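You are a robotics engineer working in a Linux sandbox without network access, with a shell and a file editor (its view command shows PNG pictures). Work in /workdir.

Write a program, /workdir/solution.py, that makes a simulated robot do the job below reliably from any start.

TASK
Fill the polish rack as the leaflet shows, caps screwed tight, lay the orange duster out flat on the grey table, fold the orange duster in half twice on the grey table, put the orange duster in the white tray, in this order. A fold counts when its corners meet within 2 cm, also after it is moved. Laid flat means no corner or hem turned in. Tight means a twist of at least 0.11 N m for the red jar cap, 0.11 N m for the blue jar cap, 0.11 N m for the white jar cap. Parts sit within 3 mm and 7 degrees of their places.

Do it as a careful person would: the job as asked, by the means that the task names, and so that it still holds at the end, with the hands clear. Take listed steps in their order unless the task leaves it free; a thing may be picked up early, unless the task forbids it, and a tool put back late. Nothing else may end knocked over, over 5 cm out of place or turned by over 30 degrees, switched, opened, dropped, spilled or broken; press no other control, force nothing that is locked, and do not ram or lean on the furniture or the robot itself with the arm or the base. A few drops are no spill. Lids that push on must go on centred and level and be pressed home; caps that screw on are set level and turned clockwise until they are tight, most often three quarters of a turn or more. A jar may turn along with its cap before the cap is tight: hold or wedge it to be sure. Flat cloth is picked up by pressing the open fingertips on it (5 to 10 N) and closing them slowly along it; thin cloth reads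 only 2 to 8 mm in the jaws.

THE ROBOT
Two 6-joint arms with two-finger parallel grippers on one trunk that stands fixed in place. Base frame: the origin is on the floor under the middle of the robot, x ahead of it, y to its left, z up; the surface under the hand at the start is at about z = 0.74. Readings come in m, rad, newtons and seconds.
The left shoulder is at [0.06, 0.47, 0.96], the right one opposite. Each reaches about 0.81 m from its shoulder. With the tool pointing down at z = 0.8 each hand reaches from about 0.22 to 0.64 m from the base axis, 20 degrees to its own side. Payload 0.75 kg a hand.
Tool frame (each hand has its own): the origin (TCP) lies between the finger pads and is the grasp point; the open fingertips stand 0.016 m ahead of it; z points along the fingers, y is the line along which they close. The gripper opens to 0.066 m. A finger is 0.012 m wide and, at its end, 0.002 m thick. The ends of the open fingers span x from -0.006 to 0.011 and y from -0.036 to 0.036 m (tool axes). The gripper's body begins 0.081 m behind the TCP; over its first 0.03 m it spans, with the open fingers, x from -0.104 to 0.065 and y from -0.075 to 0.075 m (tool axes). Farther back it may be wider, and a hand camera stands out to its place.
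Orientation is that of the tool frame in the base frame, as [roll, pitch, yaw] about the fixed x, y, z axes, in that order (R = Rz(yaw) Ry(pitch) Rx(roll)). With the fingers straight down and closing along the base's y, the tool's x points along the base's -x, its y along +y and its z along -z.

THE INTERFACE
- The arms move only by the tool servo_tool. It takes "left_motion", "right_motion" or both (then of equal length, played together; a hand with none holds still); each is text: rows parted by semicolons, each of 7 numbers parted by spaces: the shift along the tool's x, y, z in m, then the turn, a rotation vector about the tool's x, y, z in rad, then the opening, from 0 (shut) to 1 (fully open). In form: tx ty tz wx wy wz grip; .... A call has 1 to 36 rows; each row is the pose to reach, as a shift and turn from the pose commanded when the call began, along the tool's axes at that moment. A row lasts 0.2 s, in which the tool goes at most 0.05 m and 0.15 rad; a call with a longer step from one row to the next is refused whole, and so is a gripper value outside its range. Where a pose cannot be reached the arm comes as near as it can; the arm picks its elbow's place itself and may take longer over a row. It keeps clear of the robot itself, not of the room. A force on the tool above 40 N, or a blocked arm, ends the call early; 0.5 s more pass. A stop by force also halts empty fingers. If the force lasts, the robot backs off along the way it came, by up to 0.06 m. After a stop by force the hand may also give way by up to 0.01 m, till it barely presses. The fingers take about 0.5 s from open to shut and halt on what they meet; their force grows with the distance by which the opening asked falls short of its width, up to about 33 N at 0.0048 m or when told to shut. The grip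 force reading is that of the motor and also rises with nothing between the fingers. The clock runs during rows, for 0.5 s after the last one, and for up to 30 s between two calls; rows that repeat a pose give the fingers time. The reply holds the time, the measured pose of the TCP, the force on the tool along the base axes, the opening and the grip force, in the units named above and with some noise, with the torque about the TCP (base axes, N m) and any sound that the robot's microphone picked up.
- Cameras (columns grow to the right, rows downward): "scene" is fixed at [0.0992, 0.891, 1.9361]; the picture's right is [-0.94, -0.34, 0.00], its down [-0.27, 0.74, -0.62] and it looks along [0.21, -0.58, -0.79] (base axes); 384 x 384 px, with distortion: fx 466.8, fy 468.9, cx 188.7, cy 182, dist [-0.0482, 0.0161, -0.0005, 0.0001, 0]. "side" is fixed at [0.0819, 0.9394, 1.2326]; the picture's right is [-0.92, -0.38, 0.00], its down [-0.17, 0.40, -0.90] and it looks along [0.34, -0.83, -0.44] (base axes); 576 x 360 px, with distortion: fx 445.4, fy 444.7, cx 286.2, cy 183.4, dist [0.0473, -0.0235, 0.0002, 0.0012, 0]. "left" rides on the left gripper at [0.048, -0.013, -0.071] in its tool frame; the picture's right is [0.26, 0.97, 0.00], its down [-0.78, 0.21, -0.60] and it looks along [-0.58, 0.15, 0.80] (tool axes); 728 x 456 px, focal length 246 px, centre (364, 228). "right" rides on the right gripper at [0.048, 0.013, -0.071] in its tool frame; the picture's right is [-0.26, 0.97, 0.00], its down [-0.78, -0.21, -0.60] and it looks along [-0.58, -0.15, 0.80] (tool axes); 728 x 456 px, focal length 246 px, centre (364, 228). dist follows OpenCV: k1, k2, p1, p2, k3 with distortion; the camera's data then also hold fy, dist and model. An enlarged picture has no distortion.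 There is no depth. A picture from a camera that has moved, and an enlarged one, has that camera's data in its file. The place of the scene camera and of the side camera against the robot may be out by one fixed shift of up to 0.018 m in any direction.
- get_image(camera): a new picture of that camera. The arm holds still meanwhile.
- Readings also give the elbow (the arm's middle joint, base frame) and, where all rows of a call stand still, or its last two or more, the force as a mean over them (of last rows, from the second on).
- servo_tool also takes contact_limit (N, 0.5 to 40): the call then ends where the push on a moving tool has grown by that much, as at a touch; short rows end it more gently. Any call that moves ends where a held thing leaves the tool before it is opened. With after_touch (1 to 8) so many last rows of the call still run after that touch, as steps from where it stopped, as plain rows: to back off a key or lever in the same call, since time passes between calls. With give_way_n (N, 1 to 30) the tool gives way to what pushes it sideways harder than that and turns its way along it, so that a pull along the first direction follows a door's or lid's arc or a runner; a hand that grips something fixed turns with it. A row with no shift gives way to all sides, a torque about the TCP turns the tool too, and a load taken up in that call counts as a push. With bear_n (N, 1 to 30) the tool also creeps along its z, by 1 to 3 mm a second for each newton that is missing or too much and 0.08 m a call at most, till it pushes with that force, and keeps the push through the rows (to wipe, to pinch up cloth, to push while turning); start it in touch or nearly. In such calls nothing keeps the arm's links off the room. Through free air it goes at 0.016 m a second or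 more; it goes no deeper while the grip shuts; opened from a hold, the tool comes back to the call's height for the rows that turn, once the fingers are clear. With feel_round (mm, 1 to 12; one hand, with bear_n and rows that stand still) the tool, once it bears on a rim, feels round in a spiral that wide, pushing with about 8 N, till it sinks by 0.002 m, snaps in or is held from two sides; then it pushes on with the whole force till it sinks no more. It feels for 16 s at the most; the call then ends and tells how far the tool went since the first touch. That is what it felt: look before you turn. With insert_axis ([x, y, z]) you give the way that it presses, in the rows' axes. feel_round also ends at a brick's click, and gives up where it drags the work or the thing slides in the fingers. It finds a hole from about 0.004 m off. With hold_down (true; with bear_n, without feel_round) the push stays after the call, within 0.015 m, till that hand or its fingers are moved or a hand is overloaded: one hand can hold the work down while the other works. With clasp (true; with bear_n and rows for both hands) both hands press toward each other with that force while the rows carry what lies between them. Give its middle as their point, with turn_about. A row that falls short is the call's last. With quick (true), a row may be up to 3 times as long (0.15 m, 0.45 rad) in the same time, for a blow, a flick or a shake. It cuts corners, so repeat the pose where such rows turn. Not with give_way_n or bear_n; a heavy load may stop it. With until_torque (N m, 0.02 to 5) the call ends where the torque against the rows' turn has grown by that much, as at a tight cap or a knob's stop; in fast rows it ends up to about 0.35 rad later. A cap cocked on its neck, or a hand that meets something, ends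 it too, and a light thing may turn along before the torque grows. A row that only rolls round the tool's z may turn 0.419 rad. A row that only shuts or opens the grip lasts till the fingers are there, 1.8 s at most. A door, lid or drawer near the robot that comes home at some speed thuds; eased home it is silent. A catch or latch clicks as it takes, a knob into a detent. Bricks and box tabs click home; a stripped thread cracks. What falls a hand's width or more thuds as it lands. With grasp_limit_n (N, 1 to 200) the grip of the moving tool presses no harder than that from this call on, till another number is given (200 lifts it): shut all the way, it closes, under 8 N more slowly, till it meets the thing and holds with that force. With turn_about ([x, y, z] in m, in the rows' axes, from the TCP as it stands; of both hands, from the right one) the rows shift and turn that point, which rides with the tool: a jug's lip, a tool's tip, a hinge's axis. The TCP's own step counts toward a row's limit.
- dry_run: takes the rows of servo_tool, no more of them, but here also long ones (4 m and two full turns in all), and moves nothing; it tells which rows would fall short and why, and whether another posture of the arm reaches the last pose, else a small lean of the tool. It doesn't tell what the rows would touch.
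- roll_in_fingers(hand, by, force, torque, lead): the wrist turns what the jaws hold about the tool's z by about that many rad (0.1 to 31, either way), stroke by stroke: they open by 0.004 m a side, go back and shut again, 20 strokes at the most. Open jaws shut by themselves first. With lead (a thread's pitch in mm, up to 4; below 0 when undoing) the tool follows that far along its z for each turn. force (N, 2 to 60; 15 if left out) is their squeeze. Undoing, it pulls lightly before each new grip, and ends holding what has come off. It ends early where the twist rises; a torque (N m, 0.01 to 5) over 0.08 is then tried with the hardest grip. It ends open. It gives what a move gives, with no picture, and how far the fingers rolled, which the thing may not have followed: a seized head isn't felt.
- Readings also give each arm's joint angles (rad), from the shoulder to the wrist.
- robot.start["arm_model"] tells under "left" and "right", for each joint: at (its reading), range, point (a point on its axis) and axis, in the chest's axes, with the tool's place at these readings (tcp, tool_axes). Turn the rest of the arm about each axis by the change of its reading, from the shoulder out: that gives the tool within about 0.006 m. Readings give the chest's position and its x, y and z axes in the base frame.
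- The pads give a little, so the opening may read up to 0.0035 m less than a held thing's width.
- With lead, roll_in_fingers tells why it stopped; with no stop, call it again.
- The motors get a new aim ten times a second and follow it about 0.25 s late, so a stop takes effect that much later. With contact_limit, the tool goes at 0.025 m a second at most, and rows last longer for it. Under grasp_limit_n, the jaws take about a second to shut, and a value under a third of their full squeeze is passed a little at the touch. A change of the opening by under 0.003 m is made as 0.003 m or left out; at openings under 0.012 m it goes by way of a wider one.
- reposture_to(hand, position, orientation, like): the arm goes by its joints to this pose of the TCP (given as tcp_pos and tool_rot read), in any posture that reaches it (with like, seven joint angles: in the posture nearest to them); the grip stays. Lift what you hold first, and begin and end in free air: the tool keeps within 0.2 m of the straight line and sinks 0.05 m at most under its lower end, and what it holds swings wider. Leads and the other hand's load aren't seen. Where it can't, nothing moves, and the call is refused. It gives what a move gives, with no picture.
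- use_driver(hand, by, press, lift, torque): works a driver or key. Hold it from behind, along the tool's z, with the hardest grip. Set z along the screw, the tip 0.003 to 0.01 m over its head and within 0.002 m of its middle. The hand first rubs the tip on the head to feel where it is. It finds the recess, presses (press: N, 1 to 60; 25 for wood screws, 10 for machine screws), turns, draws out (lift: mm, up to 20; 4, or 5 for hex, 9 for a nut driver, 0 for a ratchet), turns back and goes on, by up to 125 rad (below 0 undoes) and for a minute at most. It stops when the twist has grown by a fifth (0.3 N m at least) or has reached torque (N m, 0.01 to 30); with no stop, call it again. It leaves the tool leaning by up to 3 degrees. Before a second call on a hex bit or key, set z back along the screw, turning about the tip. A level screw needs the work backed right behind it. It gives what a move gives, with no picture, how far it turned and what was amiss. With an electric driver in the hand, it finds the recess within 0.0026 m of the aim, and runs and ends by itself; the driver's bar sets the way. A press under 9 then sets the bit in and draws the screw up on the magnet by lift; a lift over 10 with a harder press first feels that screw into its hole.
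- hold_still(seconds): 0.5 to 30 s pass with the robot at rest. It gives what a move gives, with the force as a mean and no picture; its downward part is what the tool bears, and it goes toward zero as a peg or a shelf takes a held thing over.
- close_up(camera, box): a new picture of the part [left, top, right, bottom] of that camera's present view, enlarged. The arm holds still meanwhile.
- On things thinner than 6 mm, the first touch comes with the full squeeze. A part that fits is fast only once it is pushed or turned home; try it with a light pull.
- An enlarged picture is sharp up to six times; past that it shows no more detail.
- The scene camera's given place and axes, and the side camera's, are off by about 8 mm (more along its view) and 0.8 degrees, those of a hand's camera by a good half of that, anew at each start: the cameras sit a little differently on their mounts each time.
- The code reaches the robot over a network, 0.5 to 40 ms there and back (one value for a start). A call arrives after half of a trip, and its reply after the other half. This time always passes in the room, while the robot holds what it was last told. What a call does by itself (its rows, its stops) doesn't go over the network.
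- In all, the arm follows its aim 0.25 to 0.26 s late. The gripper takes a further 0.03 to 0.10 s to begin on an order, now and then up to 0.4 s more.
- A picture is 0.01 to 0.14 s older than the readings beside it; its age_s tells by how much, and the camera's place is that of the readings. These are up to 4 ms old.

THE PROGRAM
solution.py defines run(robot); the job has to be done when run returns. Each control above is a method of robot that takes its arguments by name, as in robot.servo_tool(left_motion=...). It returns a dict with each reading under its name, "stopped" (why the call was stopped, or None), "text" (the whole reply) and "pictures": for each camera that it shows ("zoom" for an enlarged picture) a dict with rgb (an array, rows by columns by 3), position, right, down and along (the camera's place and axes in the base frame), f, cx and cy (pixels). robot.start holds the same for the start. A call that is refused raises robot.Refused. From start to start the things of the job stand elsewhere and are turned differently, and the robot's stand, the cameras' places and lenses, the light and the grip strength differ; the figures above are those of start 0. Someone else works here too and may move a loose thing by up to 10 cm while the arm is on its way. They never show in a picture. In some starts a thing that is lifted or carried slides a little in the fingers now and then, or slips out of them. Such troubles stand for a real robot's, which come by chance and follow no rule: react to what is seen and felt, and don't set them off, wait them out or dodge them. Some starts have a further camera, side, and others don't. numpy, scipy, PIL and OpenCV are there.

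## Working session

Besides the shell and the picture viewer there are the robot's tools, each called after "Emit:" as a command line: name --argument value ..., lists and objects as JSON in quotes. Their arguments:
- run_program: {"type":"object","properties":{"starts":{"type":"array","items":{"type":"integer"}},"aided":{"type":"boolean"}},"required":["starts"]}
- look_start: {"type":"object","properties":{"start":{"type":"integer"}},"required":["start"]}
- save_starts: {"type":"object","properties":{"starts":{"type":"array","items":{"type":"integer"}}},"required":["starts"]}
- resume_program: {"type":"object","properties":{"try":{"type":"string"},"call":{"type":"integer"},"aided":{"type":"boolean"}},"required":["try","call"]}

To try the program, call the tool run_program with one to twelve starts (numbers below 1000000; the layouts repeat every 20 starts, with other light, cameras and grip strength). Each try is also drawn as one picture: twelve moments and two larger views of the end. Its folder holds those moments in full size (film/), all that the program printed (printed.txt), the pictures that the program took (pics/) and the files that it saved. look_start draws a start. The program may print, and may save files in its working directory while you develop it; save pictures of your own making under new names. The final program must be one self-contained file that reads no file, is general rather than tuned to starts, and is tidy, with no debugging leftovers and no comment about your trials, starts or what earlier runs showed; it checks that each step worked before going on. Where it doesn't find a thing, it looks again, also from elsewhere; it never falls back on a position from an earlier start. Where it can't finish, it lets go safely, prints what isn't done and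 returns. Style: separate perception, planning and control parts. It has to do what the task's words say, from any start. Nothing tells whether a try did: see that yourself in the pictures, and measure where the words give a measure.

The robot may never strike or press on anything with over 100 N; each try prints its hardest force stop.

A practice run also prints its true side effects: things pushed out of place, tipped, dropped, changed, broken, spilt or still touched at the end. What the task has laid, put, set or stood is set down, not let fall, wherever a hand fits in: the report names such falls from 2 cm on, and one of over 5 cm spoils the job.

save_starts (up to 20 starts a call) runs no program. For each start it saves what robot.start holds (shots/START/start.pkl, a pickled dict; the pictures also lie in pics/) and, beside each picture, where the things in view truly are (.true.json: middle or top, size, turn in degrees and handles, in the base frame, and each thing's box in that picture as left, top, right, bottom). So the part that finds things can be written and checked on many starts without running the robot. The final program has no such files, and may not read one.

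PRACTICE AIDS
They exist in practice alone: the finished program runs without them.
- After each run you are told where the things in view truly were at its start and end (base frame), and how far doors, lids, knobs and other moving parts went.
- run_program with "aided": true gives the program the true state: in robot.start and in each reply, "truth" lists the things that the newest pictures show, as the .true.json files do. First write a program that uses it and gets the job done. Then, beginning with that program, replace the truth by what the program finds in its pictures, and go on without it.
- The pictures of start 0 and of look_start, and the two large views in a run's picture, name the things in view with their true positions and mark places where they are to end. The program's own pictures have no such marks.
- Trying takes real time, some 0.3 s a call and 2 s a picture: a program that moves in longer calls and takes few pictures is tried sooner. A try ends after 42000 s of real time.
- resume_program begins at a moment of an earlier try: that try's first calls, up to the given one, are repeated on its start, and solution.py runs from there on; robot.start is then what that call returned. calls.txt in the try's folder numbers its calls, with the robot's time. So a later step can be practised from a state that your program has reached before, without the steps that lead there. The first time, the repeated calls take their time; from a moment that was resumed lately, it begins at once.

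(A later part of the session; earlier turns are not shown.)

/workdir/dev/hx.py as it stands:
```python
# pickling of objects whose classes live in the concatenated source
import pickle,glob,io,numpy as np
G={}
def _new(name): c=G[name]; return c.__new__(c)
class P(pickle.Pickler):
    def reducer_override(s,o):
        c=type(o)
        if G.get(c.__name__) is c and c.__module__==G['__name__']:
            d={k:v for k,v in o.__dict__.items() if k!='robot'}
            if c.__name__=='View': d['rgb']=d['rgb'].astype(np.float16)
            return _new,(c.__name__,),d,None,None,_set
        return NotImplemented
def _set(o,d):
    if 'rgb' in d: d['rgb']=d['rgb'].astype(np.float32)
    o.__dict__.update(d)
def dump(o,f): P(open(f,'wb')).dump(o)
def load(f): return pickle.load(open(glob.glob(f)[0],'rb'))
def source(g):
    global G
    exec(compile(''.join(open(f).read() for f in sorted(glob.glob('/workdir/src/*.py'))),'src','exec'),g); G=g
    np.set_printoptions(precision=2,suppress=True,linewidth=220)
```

```bash
cd /workdir && cat src/g_cloth.py src/h_plan.py src/i_grips.py src/j_job.py src/k_rack_job.py
```

```text
# ======================================================================================
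# Perception: the duster
# ======================================================================================

SIDE = 0.27
THICKNESS = 0.004
STEP = 0.002


def orangeness(colours, white):
    """Above zero for the duster's colour, below it for everything else."""
    red, green, blue = np.moveaxis(colours / white + 0.01, -1, 0)
    return np.minimum(np.log(red / green) - 0.31, np.log(green / blue) - 0.12)


def evenly_spaced(outline):
    """A closed outline, smoothed, running anticlockwise in steps of STEP."""
    if np.cross(outline, np.roll(outline, -1, axis=0))[:, 2].sum() < 0:
        outline = outline[::-1]
    outline = np.mean([np.roll(outline, shift, axis=0) for shift in range(-2, 3)], axis=0)
    way = np.r_[0, np.cumsum(norm(np.diff(outline, axis=0)))]
    return np.column_stack([np.interp(np.arange(0, way[-1] + STEP / 2, STEP), way, values) for values in outline.T])


class Spread:
    """The duster's outline, as far as all the views agree on it."""

    def __init__(self, views, z=TABLE + THICKNESS):
        self.chart = chart = Chart((0.15, -0.7), (0.85, 0.6), z, 0.0015)
        seen = np.array([view.sees(chart.points) for view in views])
        orange = np.array([orangeness(view.colours(chart.points), view.white()) > 0 for view in views]) & seen
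        mask = (orange.any(axis=0) & (orange == seen).all(axis=0)).astype(np.uint8)
        mask = cv2.morphologyEx(cv2.morphologyEx(mask, cv2.MORPH_CLOSE, np.ones((3, 3))), cv2.MORPH_OPEN, np.ones((3, 3)))
        contours, _ = cv2.findContours(mask, cv2.RETR_EXTERNAL, cv2.CHAIN_APPROX_NONE)
        contour = max(contours, key=cv2.contourArea, default=np.zeros((1, 1, 2), np.int32))
        self.area = cv2.contourArea(contour) * chart.cell ** 2
        self.outline = evenly_spaced(chart.place(contour[:, 0]))
        self.mask = cv2.drawContours(np.zeros_like(mask), [contour], -1, 1, cv2.FILLED)
        self.centre = chart.points[self.mask > 0].mean(axis=0)
        blind = cv2.dilate((~seen.any(axis=0)).astype(np.uint8), np.ones((7, 7)))
        self.unseen = self.outline[pixels(blind, chart.cells(self.outline) + 0.5) > 0]

    def at(self, index):
        return self.outline[np.asarray(index) % len(self.outline)]

    def angles(self, reach):
        """The outline's inner angle at each of its points, measured over `reach` steps to either side."""
        ahead, behind = (np.roll(self.outline, shift, axis=0) - self.outline for shift in (-reach, reach))
        return (bearing(behind.T) - bearing(ahead.T)) % (2 * np.pi)

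    def tips(self):
        """The outline's sharp points: their indices, and how much each looks like a corner of the duster."""
        near, middle, far = (self.angles(reach) for reach in (8, 14, 20))
        sharpness = near + middle
        sharpest = np.min([np.roll(sharpness, shift) for shift in range(-10, 11)], axis=0)
        found = np.flatnonzero((sharpness == sharpest) & (middle < 2.3))
        misfit = ((near - 1.75) / 0.5) ** 2 + ((middle - 1.65) / 0.45) ** 2 + ((far - 1.6) / 0.5) ** 2
        return found, np.exp(-misfit[found] / 2)

    def inward(self, index):
        return unit(np.cross(Z, self.at(index + 5) - self.at(index - 5)))


# ======================================================================================
# Planning
# ======================================================================================

SIGHT_LINE = unit(np.array([-0.23, 0.0, 1.0]))


def parking(arm):
    """Where a hand waits, high up and to its own side."""
    place = arm.shoulder + [0.22, -0.06 * arm.sense, 0.1]
    return pose(downward(arm.bearing_to(place)), place)


def looking_at(arm, target, turn, distance):
    """The tool pose of this orientation whose camera has the target in clear view past the fingers."""
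    eye = arm.true_mount(arm.errors)[:3, 3]
    return pose(turn, target - turn @ (eye + SIGHT_LINE * distance))


def sight_test(arm):
    """A function that tells which points the camera would see from a tool pose, past the open fingers."""
    mount = arm.true_mount(arm.errors)
    clear = cv2.erode(clear_of_fingers(mount, FULL_OPENING), np.ones((21, 21)))

    def in_sight(frame, points):
        columns, rows = np.clip(pinhole(frame @ mount, points), 0, PICTURE - 1).astype(int).T
        return clear[rows, columns] > 0

    return in_sight


def vantage(arm, points, side=None):
    """A pose from which the camera sees the points, from near by and steeply above, or from the given side."""
    centre, in_sight, options = np.mean(points, axis=0), sight_test(arm), []
    home = arm.bearing_to(centre)
    for lean, swing, roll, distance in itertools.product(np.arange(-0.3, 0.8, 0.12), (-0.8, 0, 0.8),
                                                         np.linspace(-1.6, 1.6, 9), (0.17, 0.22, 0.28, 0.35, 0.42)):
        frame = looking_at(arm, centre, downward(home + roll, lean, home + swing), distance)
        if frame[2, 3] > TABLE + 0.11 and frame[0, 3] > 0.2 and arm.reaches(frame):
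            rays = unit(apply(frame, arm.mount[:3, 3]) - points)
            steepness = rays[:, 2] if side is None else np.maximum(rays @ unit(Z + 0.6 * side), 0)
            options.append((np.mean(in_sight(frame, points) * steepness ** 1.5) - 0.4 * distance - 0.02 * abs(roll), frame))
    if not options:
        raise Setback(f"the {arm.side} hand cannot get a view of {np.round(centre, 2)}")
    return max(options, key=lambda option: option[0])[1]


def calibration_poses(arm, rack, count):
    """Poses that see the rack and differ as much as possible in every joint."""
    centre, in_sight, options = rack[:3, 3], sight_test(arm), []
    marks = apply(rack, RACK_EDGES[0][::12])
    steepest = 0.45 if norm(centre - arm.shoulder) < 0.7 else 0.8
    draws = np.random.default_rng(0).uniform([0.22, -0.55, 0.14, -1.7, 0, -np.pi], [centre[0], 0.15, 0.42, 1.7, steepest, np.pi],
                                             (12000, 6))
    for x, y, height, roll, lean, toward in draws:
        place = np.array([x, centre[1] + y, TABLE + height])
        frame = pose(downward(arm.bearing_to(place) + roll, lean, toward), place)
        if angle_between(place - centre, Z) < 1.0 and in_sight(frame, marks).mean() > 0.85 and arm.reaches(frame, 0.1):
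            joints = arm.solve(frame)
            if abs(joints[3]) < 0.9 and 0.4 < joints[4] < 1.9:
                options.append((frame, joints * [2, 1.5, 1, 1.5, 1, 1], norm(place - centre) + 0.08))
    if len(options) < count:
        raise Setback(f"the {arm.side} hand cannot get the rack into view")
    nearest = min(distance for _, _, distance in options)
    postures = np.array([posture for _, posture, _ in options])
    merit = np.array([(nearest / distance) ** 0.7 for _, _, distance in options])
    chosen = [int(np.argmin(norm(postures - postures.mean(axis=0))))]
    while len(chosen) < count:
        chosen.append(int(np.argmax(merit * norm(postures[:, None] - postures[chosen]).min(axis=1))))
    tour = chosen[:1]
    while len(tour) < count:
        tour.append(min(set(chosen) - set(tour), key=lambda k: norm(postures[k] - postures[tour[-1]])))
    return [options[k][0] for k in tour]


PAD = np.array([0.002, 0.0, FINGERTIP])
PALM = np.array(list(itertools.product(np.linspace(-0.104, 0.065, 9), np.linspace(-0.075, 0.075, 7), [-0.081])))


def hand_points(opening):
    """Points all over the fingers and the underside of the gripper's body."""
    depths = np.r_[FINGERTIP, np.arange(0.012, -0.06, -0.006)]
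    halves, thicknesses = (np.interp(-depths, -FINGER[:, 0], FINGER[:, k]) for k in (1, 2))
    fingers = [[PAD[0] + x * half, side * (opening / 2 + y * thick), z] for z, half, thick in zip(depths, halves, thicknesses)
               for x in (-1, 0, 1) for y in (0, 0.5, 1) for side in (-1, 1)]
    return np.vstack([fingers, PALM])


def clearance(points, boxes):
    """The least distance from the points to any of the (frame, size) boxes, which stand on their frames."""
    gaps = [norm(np.maximum(np.abs(apply(inv(frame), points) - size[2] / 2 * Z) - np.divide(size, 2), 0)).min(initial=1.0)
            for frame, size in boxes]
    return min(gaps, default=1.0)


@dataclass
class Grip:
    """A way to hold a part: the tool's pose in the part's frame, the width held and the jaws' opening beforehand."""
    tool: np.ndarray
    width: float
    opening: float


def grips_on(form):
    """The ways to take a part by its sides, each with a cost."""
    quarters = max(4, form.turns)
    for k, lean, play in itertools.product(range(quarters), [0] if form is CAP else [0, -0.2, 0.2, -0.4, 0.4], (0.012, 0.007)):
        turn = downward(2 * np.pi * k / quarters, lean)
        width = form.size[1 - k % 2]
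        pinched = (form.shoulder - form.bite / 2) * Z
        tool = pose(turn, pinched - turn @ (PAD - (form.bite / 2 - 0.004 * abs(lean)) * Z))
        yield abs(lean) + 30 * (0.012 - play) + 5 * width, Grip(tool, width, width + play)


def squared_in_jaws(held, grip):
    """A part's pose in the tool's frame once the flat jaws have centred it and turned it square."""
    middle = apply(grip.tool, PAD - 0.008 * Z)
    turn = turning(held[:3, :3] @ grip.tool[:3, 1], Y) @ held[:3, :3]
    return pose(turn, apply(held, middle) * [1, 0, 1] - turn @ middle)


def nearest_reachable(arm, frame):
    """The pose itself, or else the same with the fingers leaned outward as little as will do."""
    for lean in np.arange(0, 1.0, 0.04):
        turn = rot(lean * heading(arm.bearing_to(frame[:3, 3]) - np.pi / 2)) @ frame[:3, :3]
        leaned = pose(turn, apply(frame, PAD) - turn @ PAD)
        if arm.reaches(leaned, 0.01):
            return leaned
    raise Setback(f"the {arm.side} hand cannot reach {np.round(frame[:3, 3], 2)}")


def posture_cost(arm, frame):
    """Grows toward the end of the arm's reach and of the wrist's roll; endless where the pose is out of reach."""
    if not (arm.reaches(frame, 0.03) and arm.reaches(shifted(frame, 0.05 * Z), -0.02)):
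        return np.inf
    joints = arm.solve(frame)
    return 0.08 * joints[5] ** 2 + 2 * max(0, arm.low[2] + 0.35 - joints[2])


def choose_grip(arm, part, seat, boxes):
    """The best grip on a part, and the turn of its seat that goes with it."""
    def room(tool, opening):
        gap = clearance(apply(tool, hand_points(opening)), boxes)
        return np.inf if gap < 0.0015 else 80 * max(0, 0.007 - gap)

    seats = [seat @ pose(rot(2 * np.pi * k / part.form.turns * Z)) for k in range(part.form.turns)]
    best = (np.inf, None, None)
    for cost, grip in sorted(grips_on(part.form), key=lambda option: option[0]):
        taking = part.frame @ grip.tool
        cost += posture_cost(arm, taking)
        if cost < best[0]:
            cost += room(taking, grip.opening)
        for seat in seats if cost < best[0] else []:
            setting = seat @ grip.tool
            total = cost + posture_cost(arm, setting)
            if total < best[0]:
                total += 0.1 * abs(arm.solve(setting)[5] - arm.solve(taking)[5]) + 0.5 * room(setting, grip.width + 0.006)
                best = min(best, (total, grip, seat), key=lambda option: option[0])
    if best[1] is None:
        raise Setback(f"there is no way to take the {part.name}")
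    return best[1:]


def lowest_crossing(arm, goal, load, boxes):
    """The lowest level way over to a goal on which the hand and its load (points in the tool's frame) keep clear."""
    here, ways = arm.tool, []
    points = np.vstack([load, hand_points(arm.opening)])
    across = np.cross(Z, goal[:3, 3] - here[:3, 3])
    for swerve in (0, -0.25, 0.25, -0.5, 0.5):
        middle = shifted(arm.true_tool(arm.route([goal], 2)[0], arm.errors), swerve * across)
        tools = [arm.true_tool(joints, arm.errors) for joints in arm.route([middle, goal], 16)]
        swept = np.vstack([apply(pose(tool[:3, :3], tool[:3, 3] * [1, 1, 0]), points) for tool in [here, *tools]])
        for z in np.arange(max(here[2, 3], goal[2, 3]), TABLE + 0.2, 0.005):
            if clearance(swept[swept[:, 2] + z < TABLE + 0.09] + z * Z, boxes) > 0.011:
                break
        way = [pose(frame[:3, :3], at_height(frame[:3, 3], z)) for frame in (here, middle, goal)]
        if all(arm.reaches(frame, -0.02) for frame in way):
            ways.append((z + 0.02 * abs(swerve), way))
    if not ways:
        raise Setback("there is no clear way to the rack")
    return min(ways, key=lambda option: option[0])[1]


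# ======================================================================================
# The job
# ======================================================================================

class Bench:
    """Gets the robot ready: finds the rack and calibrates both arms on it."""

    def __init__(self, body):
        self.body = body
        self.rack = None

    def search_rack(self, arm):
        for y, lean in ((0.35, 0.45), (0.35, 0.2), (0.15, 0.45), (0.55, 0.45), (0.35, 0.7), (-0.05, 0.6)):
            self.body.move({arm: pose(downward(0, lean), [0.36, y, TABLE + 0.28])}, grip=1, rest=2)
            guess = guess_rack(self.body.look(arm), [0.5, y], 0.28)
            rack = spot_rack(self.body.look(arm, apply(guess, RACK_OUTLINE), 0.04), guess)
            if rack is not None:
                self.rack = rack_pose(*rack[:2, 3], bearing(rack[:3, 0]))
                return
        raise Setback("the rack was not found")

    def calibrate(self, arm, free_rack):
        """Views the rack from many postures; tells whether one set of the arm's errors explains nearly all views."""
        sightings, misfit = [], []
        for frame in calibration_poses(arm, self.rack, 10):
            if not arm.reaches(frame, 0):
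                continue
            self.body.move({arm: frame}, rest=3)
            view = self.body.look(arm, apply(self.rack, RACK_OUTLINE), 0.025 if len(sightings) > 2 else 0.06)
            rack = spot_rack(view, self.rack)
            if rack is not None:
                sightings.append((view, view.project(apply(rack, RACK_MARKS))))
                self.rack, misfit = calibrate(arm, sightings, self.rack, free_rack)
        return len(sightings) >= 7 and np.sort(misfit)[-2] < 1.5

    def prepare_left(self):
        left, right = self.body.arms
        self.body.move({right: parking(right)})
        for _ in range(3):
            self.search_rack(left)
            if self.calibrate(left, True):
                return
        raise Setback("the left arm could not be calibrated")

    def prepare_right(self):
        left, right = self.body.arms
        for _ in range(3):
            self.body.move({left: parking(left)})
            calibrated = self.calibrate(right, False)
            self.body.move({right: parking(right)})
            if calibrated:
                return
            self.search_rack(left)
        raise Setback("the right arm could not be calibrated")


SAFE_HEIGHT = MAT + 0.085
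HOLDING_FORCE = 16


class RackWork:
    """Fills the rack with the left hand."""

    def __init__(self, bench):
        self.bench, self.body, self.arm = bench, bench.body, bench.body.left
        self.parts = leaflet_parts()
        self.seated = []

    def seat(self, part):
        rise = JAR.size[2] - CAP_DEPTH if part.form is CAP else 0
        return self.bench.rack @ pose(position=[POCKET_X, POCKETS[part.pocket], RACK_FLOOR + rise])

    def obstacles(self, but=None):
        boxes = [(self.seat(part) if part in self.seated else part.frame, part.form.size)
                 for part in self.parts if part is not but and part.frame is not None]
        return [(self.bench.rack, RACK_SIZE), *boxes]

    def rise(self):
        """Lifts the hand clear of everything on the mat."""
        lift = SAFE_HEIGHT - apply(self.arm.tool, PAD)[2]
        if lift > 0.004:
            self.body.move({self.arm: nearest_reachable(self.arm, shifted(self.arm.tool, lift * Z))}, speed=0.12)

    def survey(self, wanted):
        """Finds the rack and the loose parts, looking farther and from other sides until the wanted part shows."""
        self.rise()
        for widen, sides in ((0, (0.0, 2.2, -2.2)), (0.08, (3.1, 1.5, -1.5)), (0.16, (0.7, -0.7, 2.6))):
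            ground = apply(self.bench.rack, along_outline(rectangle(-0.11, 0.03, 0.28 + widen, 0.36 + widen, 0.02), 0.06)[0])
            views = []
            for side in sides:
                self.body.move({self.arm: vantage(self.arm, ground, heading(side))}, grip=1, rest=2)
                views.append(self.body.look(self.arm, ground, 0.03))
            self.register_rack(views[-1])
            taken = [apply(self.bench.rack, RACK_OUTLINE)]
            for part in self.parts:
                if part not in self.seated:
                    part.frame = find_part(views, part, ground.mean(axis=0), 0.28, taken)
                    taken += [] if part.frame is None else [footprint(part)]
            if wanted.frame is not None:
                return
        raise Setback(f"the {wanted.name} was not found")

    def register_rack(self, view):
        """Takes the rack's pose from a view; tells whether the view bore it out."""
        fit = fit_shape([view], RACK, self.bench.rack, (0.005, 0.003, 0.002, 0.0012), (0.02,) * 3 + (0.01, 0.01, 0.1))
        if fit.matched > 0.4 and fit.visible > 0.15:
            self.bench.rack = fit.frame
            return True
        return False

    def hover_over(self, part):
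        """Brings the open hand over the part and looks, until the part stands where the hand expects it."""
        for _ in range(5):
            grip, seat = choose_grip(self.arm, part, self.seat(part), self.obstacles(part))
            taking = part.frame @ grip.tool
            hover = shifted(taking, -taking[:3, 2] * (SAFE_HEIGHT - apply(taking, PAD)[2]))
            self.rise()
            self.body.move({self.arm: nearest_reachable(self.arm, hover)}, grip=1, rest=2)
            view = self.body.look(self.arm, footprint(part), 0.02)
            fit = best_pose([view], part.form, [part.frame, *resting_poses(part.form, apply(part.frame, part.form.size[2] * Z))], part.frame)
            if fit.matched < 0.5 or fit.visible < 0.5 or not rests_on_table(part.form, fit.frame):
                self.survey(part)
                continue
            moved, part.frame = norm(fit.frame[:3, 3] - part.frame[:3, 3]), fit.frame
            if moved < 0.008:
                return grip, seat
        raise Setback(f"the {part.name} could not be made out")

    def take(self, part, grip):
        """Grips the part and lifts it a little; returns its pose in the tool's frame."""
        taking = part.frame @ grip.tool
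        gap = max(part.form.size[2] - part.form.shoulder - 0.008, 0) + part.form.bite + 0.005
        before = shifted(taking, -gap * taking[:3, 2])
        self.body.move({self.arm: shifted(before, -0.008 * taking[:3, 2])}, speed=0.1, grip=grip.opening / FULL_OPENING)
        self.body.settle({self.arm: before}, within=0.0015, tries=3)
        if self.body.creep(self.arm, taking, contact_limit=10):
            raise Setback(f"the fingers met something on their way to the {part.name}")
        self.body.set_grip([self.arm], 0, grasp_limit_n=HOLDING_FORCE)
        self.check_hold(part, grip)
        held = inv(self.arm.tool) @ part.frame
        self.body.move({self.arm: shifted(self.arm.tool, 0.014 * Z)}, speed=0.06, rest=1)
        return self.see_in_hand(part, grip, held)

    def check_hold(self, part, grip):
        if not -0.005 < self.arm.opening - grip.width < 0.003:
            raise Setback(f"the {part.name} is not between the fingers")

    def see_in_hand(self, part, grip, held):
        self.check_hold(part, grip)
        expected = self.arm.tool @ squared_in_jaws(held, grip)
        view = self.body.look(self.arm, apply(expected, np.vstack(part.form.shape.solids)), 0.008)
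        return inv(view.tool) @ fit_in_hand(view, part.form, expected).frame

    def carry(self, part, grip, held, seat):
        """Takes the part to just over its seat; returns its pose in the hand and the seat's, as seen there."""
        turn = inv(self.seat(part)) @ seat
        entry = (CAP_DEPTH if part.form is CAP else RACK_TOP - RACK_FLOOR) * Z
        goal = shifted(seat @ inv(held), entry + 0.013 * Z)
        load = apply(held, np.vstack([along_outline(rectangle(0, 0, *part.form.size[:2], z), 0.008)[0] for z in (0, 0.015)]))
        way = lowest_crossing(self.arm, goal, load, self.obstacles(part))
        if self.body.move({self.arm: way[0]}, speed=0.1) or self.body.follow({self.arm: way[1:]}, speed=0.1):
            raise Setback(f"the way to the rack with the {part.name} was cut short")
        self.body.move({self.arm: shifted(goal, -0.004 * Z)}, speed=0.08, rest=2)
        if not self.register_rack(self.body.look(self.arm)):
            raise Setback("the rack is not where it was")
        return self.see_in_hand(part, grip, held), self.seat(part) @ turn

    def insert(self, part, grip, held, seat):
        home = seat @ inv(held)
        depth = RACK_TOP - RACK_FLOOR
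        self.body.settle({self.arm: shifted(home, (depth + 0.003) * Z)}, within=0.0009)
        self.body.creep(self.arm, shifted(home, -0.001 * Z), contact_limit=8)
        if (self.arm.tool @ held)[2, 3] > seat[2, 3] + 0.006:
            raise Setback(f"the {part.name} does not go into its pocket")

    def screw_on(self, part, grip, held, seat):
        home = seat @ inv(held)
        self.body.settle({self.arm: shifted(home, (CAP_DEPTH + 0.003) * Z)}, within=0.0008)
        self.body.creep(self.arm, shifted(home, 0.002 * Z), contact_limit=5)

    def let_go(self, grip):
        self.body.set_grip([self.arm], grip.width + 0.007)
        self.body.move({self.arm: shifted(self.arm.tool, -0.028 * self.arm.tool[:3, 2])}, speed=0.08)
        self.rise()

    def put_in(self, part):
        if part.frame is None:
            self.survey(part)
        grip, seat = self.hover_over(part)
        held = self.take(part, grip)
        held, seat = self.carry(part, grip, held, seat)
        (self.screw_on if part.form is CAP else self.insert)(part, grip, held, seat)
        self.let_go(grip)
        self.seated.append(part)
```

```bash
cd /workdir && cat dev/harness.py exp/r1.py build.py; cat o.sh; cat runs/032*/out.txt | head -80
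```

```text
import sys,time,os; sys.path.insert(0,'/workdir/dev')
import hx; hx.G=globals()
np.set_printoptions(precision=1,suppress=True,linewidth=220)
class D: n=0; clock=0; truth={}; t0=time.time(); f=open('out.txt','w'); reply=None; verbose=False; nv=0
def say(*a): print('[%d %.0fs/%.0f]'%(D.n,D.clock,time.time()-D.t0),*a,file=D.f,flush=True)
def mm(x): return np.round(np.asarray(x)*1000,1)
def dg(x): return np.round(np.degrees(x),1)
def diff(A,B): return '%s %s'%(mm(A[:3,3]-B[:3,3]),dg(rotvec(A[:3,:3]@B[:3,:3].T)))
_call=Body.call
def call(s,control,**kw):
    D.n+=1; r=_call(s,control,**kw); D.clock=r.get('clock',D.clock)
    if 'left_tcp_pos' in r: D.reply=r
    for t in r.get('truth') or []: D.truth[t['name']]=t
    short=[k for k in r if 'short' in k]
    if r.get('stopped') or short or D.verbose: say('  call',control,{k:v for k,v in kw.items() if 'motion' not in k},r.get('stopped'),[(k,r[k]) for k in short])
    return r
Body.call=call
_play=Body.play
def play(s,routes,*a,**k):
    before={arm:(arm.joints.copy(),arm.lag.copy(),D.n) for arm in routes}; r=_play(s,routes,*a,**k)
    with open('moves.txt','a') as f:
        for arm,route in routes.items():
            if not r and not k.get('pressing') and D.n==before[arm][2]+1: print(int(arm.sense),*np.round(np.r_[before[arm][0],before[arm][1],route[-1],arm.joints,arm.lag,k.get('rest',0),len(route)],5),file=f)
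    return r
Body.play=play
_look=Body.look
os.makedirs('v',exist_ok=True)
def look(s,*a,**k):
    v=_look(s,*a,**k); v.n=D.n; hx.dump(v,'v/%04d.pkl'%D.n); return v
Body.look=look
def snap(body,cam='scene',at=None,rad=.25):
    """dev picture from a fixed camera"""
    p=D.cams.get(cam) or D.cams['scene']; cam=cam if cam in D.cams else 'scene'
    if at is None: r=body.call('get_image',camera=cam); im=r['pictures'][cam]['rgb']
    else:
        d=np.array(at)-p['position']; z=d@p['along']; c=np.array([p['f']*(d@p['right'])/z+p['cx'],p['f']*(d@p['down'])/z+p['cy']]); q=p['f']*rad/z; H,W=p['rgb'].shape[:2]
        try: r=body.call('close_up',camera=cam,box=[int(x) for x in (max(0,c[0]-q),max(0,c[1]-q*H/W),min(W,c[0]+q),min(H,c[1]+q*H/W))]); im=r['pictures']['zoom']['rgb']
        except Setback: return
    cv2.imwrite('v/%04d.png'%D.n,im[...,::-1])
def checkpoint(name,obj):
    hx.dump((obj,D.n,D.truth,D.cams),'ck_%s.pkl'%name); say('checkpoint',name,'at call',D.n)
def begin(robot):
    D.cams={k:v for k,v in robot.start['pictures'].items() if k in('scene','side')}
    for t in robot.start.get('truth') or []: D.truth[t['name']]=t
def restore(robot,run,name):
    obj,D.n,D.truth,D.cams=hx.load('/workdir/runs/%s*/ck_%s.pkl'%(run,name)); obj.body.robot=robot
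    return obj
def watch(name,show,owner=None):
    f=getattr(owner,name) if owner else globals()[name]
    def g(*a,**k):
        try: r=f(*a,**k)
        except Setback as e: say(name,'Setback',e); raise
        say(name,show(r,*a,**k)); return r
    if owner: setattr(owner,name,g)
    else: globals()[name]=g
def cloth_truth():
    d=D.truth.get('orange duster',{}); return (mm(d.get('own_corners',0)).astype(int).tolist(),'top',d.get('top_z'),'open',d.get('lies_open'))
def chart_png(views,sp=None,lo=(.22,-.3),hi=(.75,.35),z=TABLE+.004,marks=()):
    ch=Chart(lo,hi,z,.001); im=np.zeros(ch.points.shape,np.float32)
    for v in views[::-1]: s=v.sees(ch.points); im[s]=(v.colours(ch.points)/v.white()*170)[s]
    im=np.clip(im,0,255).astype(np.uint8)
    if sp is not None: cv2.polylines(im,[ch.cells(sp.outline).astype(np.int32)],True,(0,255,0))
    for c in D.truth.get('orange duster',{}).get('own_corners',[]): cv2.circle(im,tuple(int(x) for x in ch.cells(c)),3,(0,0,255),-1)
    for c in marks: cv2.circle(im,tuple(int(x) for x in ch.cells(c)),4,(255,0,255),-1)
    cv2.imwrite('v/%04dc.png'%D.n,im.transpose(1,0,2)[::-1,::-1,::-1])
def run(robot):
    import traceback
    try: main(robot)
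    except BaseException as e: say('EXC',repr(e)[:300],[(f.name,f.lineno) for f in traceback.extract_tb(e.__traceback__) if f.name not in('g','run','call','play')][-5:])
def part_truth(name):
    return [t for k,t in D.truth.items() if k.split()[0]==name.split()[0] and ('jar' in k or 'block' in k)][0]
def seat_error(p):
    t=part_truth(p.name); r=D.truth['beech polish rack']; c=apply(inv(rack_pose(*r['centre'][:2],np.radians(r['yaw']+90))),t['centre'])
    return mm(c-[POCKET_X,POCKETS[p.pocket],RACK_FLOOR+p.form.size[2]/2]),t['yaw']-r['yaw'],t['tilt'],{k:v for k,v in t.items() if k not in('name','box','centre','size','yaw','tilt','foot_top_z')},r['centre'][:2],r['yaw']
def fl(F): return '%s y%.0f t%.1f'%(mm(F[:3,3]),dg(bearing(F[:3,0])),dg(angle_between(F[:3,2],Z)))
watch('choose_grip',lambda r,a,p,*k:(p.name,fl(p.frame),'w',r[0].width,r[0].opening,dg(rotvec(r[0].tool[:3,:3]@np.diag([-1,1,-1]))),'roll',dg(a.solve(p.frame@r[0].tool)[5]),dg(a.solve(r[1]@r[0].tool)[5])))
watch('fit_in_hand',lambda r,v,f,e:(round(r.visible,2),round(r.matched,2),diff(inv(v.tool)@r.frame,inv(v.tool)@e)))
watch('creep',lambda r,b,a,g,**k:(r and r[:30],diff(a.tool,g),a.force),Body)
watch('settle',lambda r,b,G,**k:[diff(a.tool,g) for a,g in G.items()],Body)
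_rr=RackWork.register_rack
def rr(s,v):
    o=s.bench.rack; f=fit_shape([v],RACK,o,(0.005,.003,.002,.0012),(0.02,)*3+(0.01,0.01,0.1)); r=_rr(s,v); say('rack',r,round(f.visible,2),round(f.matched,2),diff(s.bench.rack,o)); return r
RackWork.register_rack=rr
def main(robot):
    b=restore(robot,'031_start104','ready'); w=RackWork(b); w.body=b.body
    for p in w.parts[:3]:
        w.put_in(p); b.body.look(w.arm); say('SEAT',p.name,seat_error(p))
    checkpoint('jars',w)
#!/usr/bin/env python
# usage: build.py [exp file] [NAME=value ...]   (no exp file: final build)
import sys,glob
src=''.join(open(f).read() for f in sorted(glob.glob('/workdir/src/*.py'))).rstrip('\n')+'\n'
if len(sys.argv)>1:
    src+='\n'+open('/workdir/dev/harness.py').read()+'\n'+''.join('%s=%r\n'%tuple(a.split('=',1)) for a in sys.argv[2:])+open('/workdir/exp/%s.py'%sys.argv[1]).read()
open('/workdir/solution.py','w').write(src)
compile(src,'solution.py','exec')
#!/bin/bash
# o.sh RUNPREFIX : print out.txt compactly
for f in /workdir/runs/$1*/out.txt; do echo "== $f"; sed -E 's/array//g; s/np\.float64//g; s/ +/ /g; s/\[ /[/g; s/ \]/]/g; s/\(\[/[/g; s/\]\)/]/g' $f; done
[54 101s/60] rack True 1.0 0.71 [-0.1 -0.3 -0.2] [-0.2  0.1 -0. ]
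[54 101s/67] choose_grip ('coarse jar', '[432.2 291.9 744.8] y-1 t0.3', 'w', 0.034, 0.046, array([ -0.,  -0., -90.]), 'roll', np.float64(-68.2), np.float64(11.3))
[60 118s/77] settle ['[ 0.8 -0.9 -0. ] [ 0.   0.  -0.4]']
[63 122s/80] creep (None, '[0.1 0.2 0.2] [-0.1  0.2 -0. ]', array([ 0.7, -1.2,  3.6]))
[66 125s/84] fit_in_hand (np.float64(0.79), np.float64(0.82), '[ 0.2 -0.1 -0.4] [-0.   0.1  0.5]')
[70 131s/89] rack True 0.64 0.79 [0.2 0.4 0.4] [ 0.1 -0.1  0. ]
[71 131s/90] fit_in_hand (np.float64(0.78), np.float64(0.88), '[-0.1  1.   0.4] [ 0.3  0.5 -0.1]')
[72 132s/91] settle ['[-0.5  0.1  0.6] [-0.3  0.2  0.2]']
[74 134s/94]   call servo_tool {'contact_limit': 8} stopped in row 3 (left hand): the force on the tool changed by as much as was asked; the commanded pose now lies on the row's line, as far along as the tool got []
[74 134s/94] creep ('stopped in row 3 (left hand): ', '[-1.1  0.6  4.1] [ 0.4  0.6 -0.2]', array([-3.2,  0.6, -2.2]))
[78 138s/97] SEAT coarse jar (array([0. , 1.5, 2.5]), 90.0, 0, {}, [0.53, 0.255], -90.0)
[78 138s/97] choose_grip ('fine jar', '[431.7 230.  744.8] y-1 t0.6', 'w', 0.034, 0.046, array([ -0.,  -0., -90.]), 'roll', np.float64(-60.1), np.float64(-71.8))
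[82 144s/101] settle ['[-0.5  0.5 -0.2] [0.2 0.1 0. ]']
[86 148s/103] creep (None, '[-2.3  1.9 -2.8] [ 0.3  0.5 -0.3]', array([ 5.2, -3.9, -1.4]))
[89 151s/107] fit_in_hand (np.float64(0.76), np.float64(0.83), '[-0.2 -0.2 -0.8] [-0.1 -1.2  1.7]')
[93 155s/111] rack True 0.57 0.71 [0.1 0.1 0.3] [0.3 0.1 0. ]
[94 155s/111] fit_in_hand (np.float64(0.76), np.float64(0.83), '[-0.1 -0.4 -0. ] [-0.1 -0.1  1.6]')
[95 156s/112] settle ['[0.3 0.8 0.2] [-0.1 -0.2  0.2]']
[97 159s/115]   call servo_tool {'contact_limit': 8} stopped in row 3 (left hand): the force on the tool changed by as much as was asked; the commanded pose now lies on the row's line, as far along as the tool got []
[97 159s/115] creep ('stopped in row 3 (left hand): ', '[-0.   0.2  4.1] [ 0.3  0.4 -0.1]', array([ 1.8, -0.6, -0.2]))
[101 162s/118] SEAT fine jar (array([0. , 0.5, 2.5]), 1.0, 0, {}, [0.53, 0.255], -90.0)
[101 162s/118] choose_grip ('finish jar', '[310.2 320.4 743.4] y-30 t10.8', 'w', 0.034, 0.046, array([0., 0., 0.]), 'roll', np.float64(20.2), np.float64(24.3))
[106 168s/122] settle ['[ 0.5 -0.1 -0.3] [-0.  -0.1 -0.3]']
[110 173s/125] creep (None, '[ 0.8  0.2 -0.7] [0.1 0.2 0. ]', array([-0.7,  1.4, -7.1]))
[113 176s/128] fit_in_hand (np.float64(0.77), np.float64(0.85), '[-0.5  0.6 -0.1] [-0.1  0.5  0.9]')
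[117 181s/135] rack True 0.94 0.69 [-0.6  0.1 -0.6] [-0.2 -0.1  0. ]
[118 181s/135] fit_in_hand (np.float64(0.76), np.float64(0.87), '[0.3 0.9 0.2] [0.  0.2 0.5]')
[122 185s/139] settle ['[-1.3  0.8 -2. ] [ 0.1  0.2 -0.2]']
[123 187s/141]   call servo_tool {'contact_limit': 8} stopped in row 3 (left hand): the force on the tool changed by as much as was asked; the commanded pose now lies on the row's line, as far along as the tool got []
[123 187s/141] creep ('stopped in row 3 (left hand): ', '[-1.7  0.9 11.8] [0.1 0.1 0.1]', array([-1.7,  1. , -0.4]))
[123 187s/141] EXC Setback('the finish jar does not go into its pocket') [('main', 1320), ('put_in', 1229), ('insert', 1211)]
```

```bash
cd /workdir && cat shots/0/pics/*scene*.true.json | python -c "
import json,sys
d=json.load(sys.stdin)
for t in (d if isinstance(d,list) else d.get('things',d)): print(t)
" | cut -c1-420; ls runs | tail -5; ls runs/032*/
```

```text
{'name': 'coarse compound jar', 'centre': [0.435, 0.398, 0.773], 'size': [0.034, 0.034, 0.053], 'yaw': -90.0, 'tilt': 0, 'foot_top_z': [0.746, 0.799], 'box': [136, 266, 153, 287]}
{'name': 'fine compound jar', 'centre': [0.435, 0.336, 0.773], 'size': [0.034, 0.034, 0.053], 'yaw': -90.0, 'tilt': 0, 'foot_top_z': [0.746, 0.799], 'box': [145, 247, 161, 267]}
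{'name': 'finish compound jar', 'centre': [0.435, 0.46, 0.773], 'size': [0.034, 0.034, 0.053], 'yaw': -90.0, 'tilt': 0, 'foot_top_z': [0.746, 0.799], 'box': [127, 286, 144, 307]}
{'name': 'rough sanding block', 'centre': [0.4, 0.243, 0.774], 'size': [0.018, 0.046, 0.056], 'yaw': -90.0, 'tilt': 0, 'foot_top_z': [0.746, 0.802], 'box': [168, 223, 185, 241]}
{'name': 'smooth sanding block', 'centre': [0.4, 0.289, 0.774], 'size': [0.018, 0.046, 0.056], 'yaw': -90.0, 'tilt': 0, 'foot_top_z': [0.746, 0.802], 'box': [162, 236, 179, 255]}
{'name': 'red jar cap', 'centre': [0.365, 0.336, 0.753], 'size': [0.031, 0.031, 0.015], 'yaw': 90.0, 'tilt': 0, 'foot_top_z': [0.746, 0.761], 'box': [172, 261, 183, 273]}
{'name': 'blue jar cap', 'centre': [0.318, 0.485, 0.752], 'size': [0.031, 0.031, 0.015], 'yaw': -142.0, 'tilt': 17, 'foot_top_z': [0.738, 0.765], 'box': [167, 315, 180, 328]}
{'name': 'white jar cap', 'centre': [0.365, 0.398, 0.753], 'size': [0.031, 0.031, 0.015], 'yaw': 90.0, 'tilt': 0, 'foot_top_z': [0.746, 0.761], 'box': [163, 280, 175, 293]}
{'name': 'orange duster', 'centre': [0.37, -0.2, 0.764], 'corners': [[0.269, -0.097, 0.782], [0.384, -0.305, 0.781], [0.447, -0.255, 0.75], [0.323, -0.104, 0.747]], 'top_z': 0.805, 'own_corners': [[0.382, -0.18, 0.747], [0.447, -0.255, 0.75], [0.416, -0.161, 0.789], [0.269, -0.097, 0.782]], 'lies_open': 0.31, 'box': [222, 107, 255, 158]}
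{'name': 'grey table', 'top': [0.598, 0.045, 0.74], 'size': [1.224, 0.676], 'yaw': -90.0}
{'name': 'linen tray', 'top': [0.657, -0.304, 0.744], 'size': [0.209, 0.209], 'yaw': -96.0}
{'name': 'hard rubber board', 'centre': [0.46, 0.355, 0.743], 'size': [0.29, 0.27, 0.006], 'yaw': -90.0, 'tilt': 0, 'foot_top_z': [0.74, 0.746], 'box': [77, 211, 204, 327]}
{'name': 'blue dish', 'centre': [0.398, -0.204, 0.755], 'size': [0.24, 0.21, 0.03], 'yaw': -86.0, 'tilt': 0, 'foot_top_z': [0.74, 0.77], 'box': [186, 101, 257, 159]}
{'name': 'beech polish rack', 'centre': [0.53, 0.355, 0.759], 'size': [0.256, 0.082, 0.026], 'yaw': -90.0, 'tilt': 0, 'foot_top_z': [0.746, 0.772], 'box': [86, 213, 151, 301]}
031_start112
031_start115
031_start117
031_start119
032_start104
calls.txt
film
film.png
moves.txt
out.txt
pics
printed.txt
solution.py
v
```

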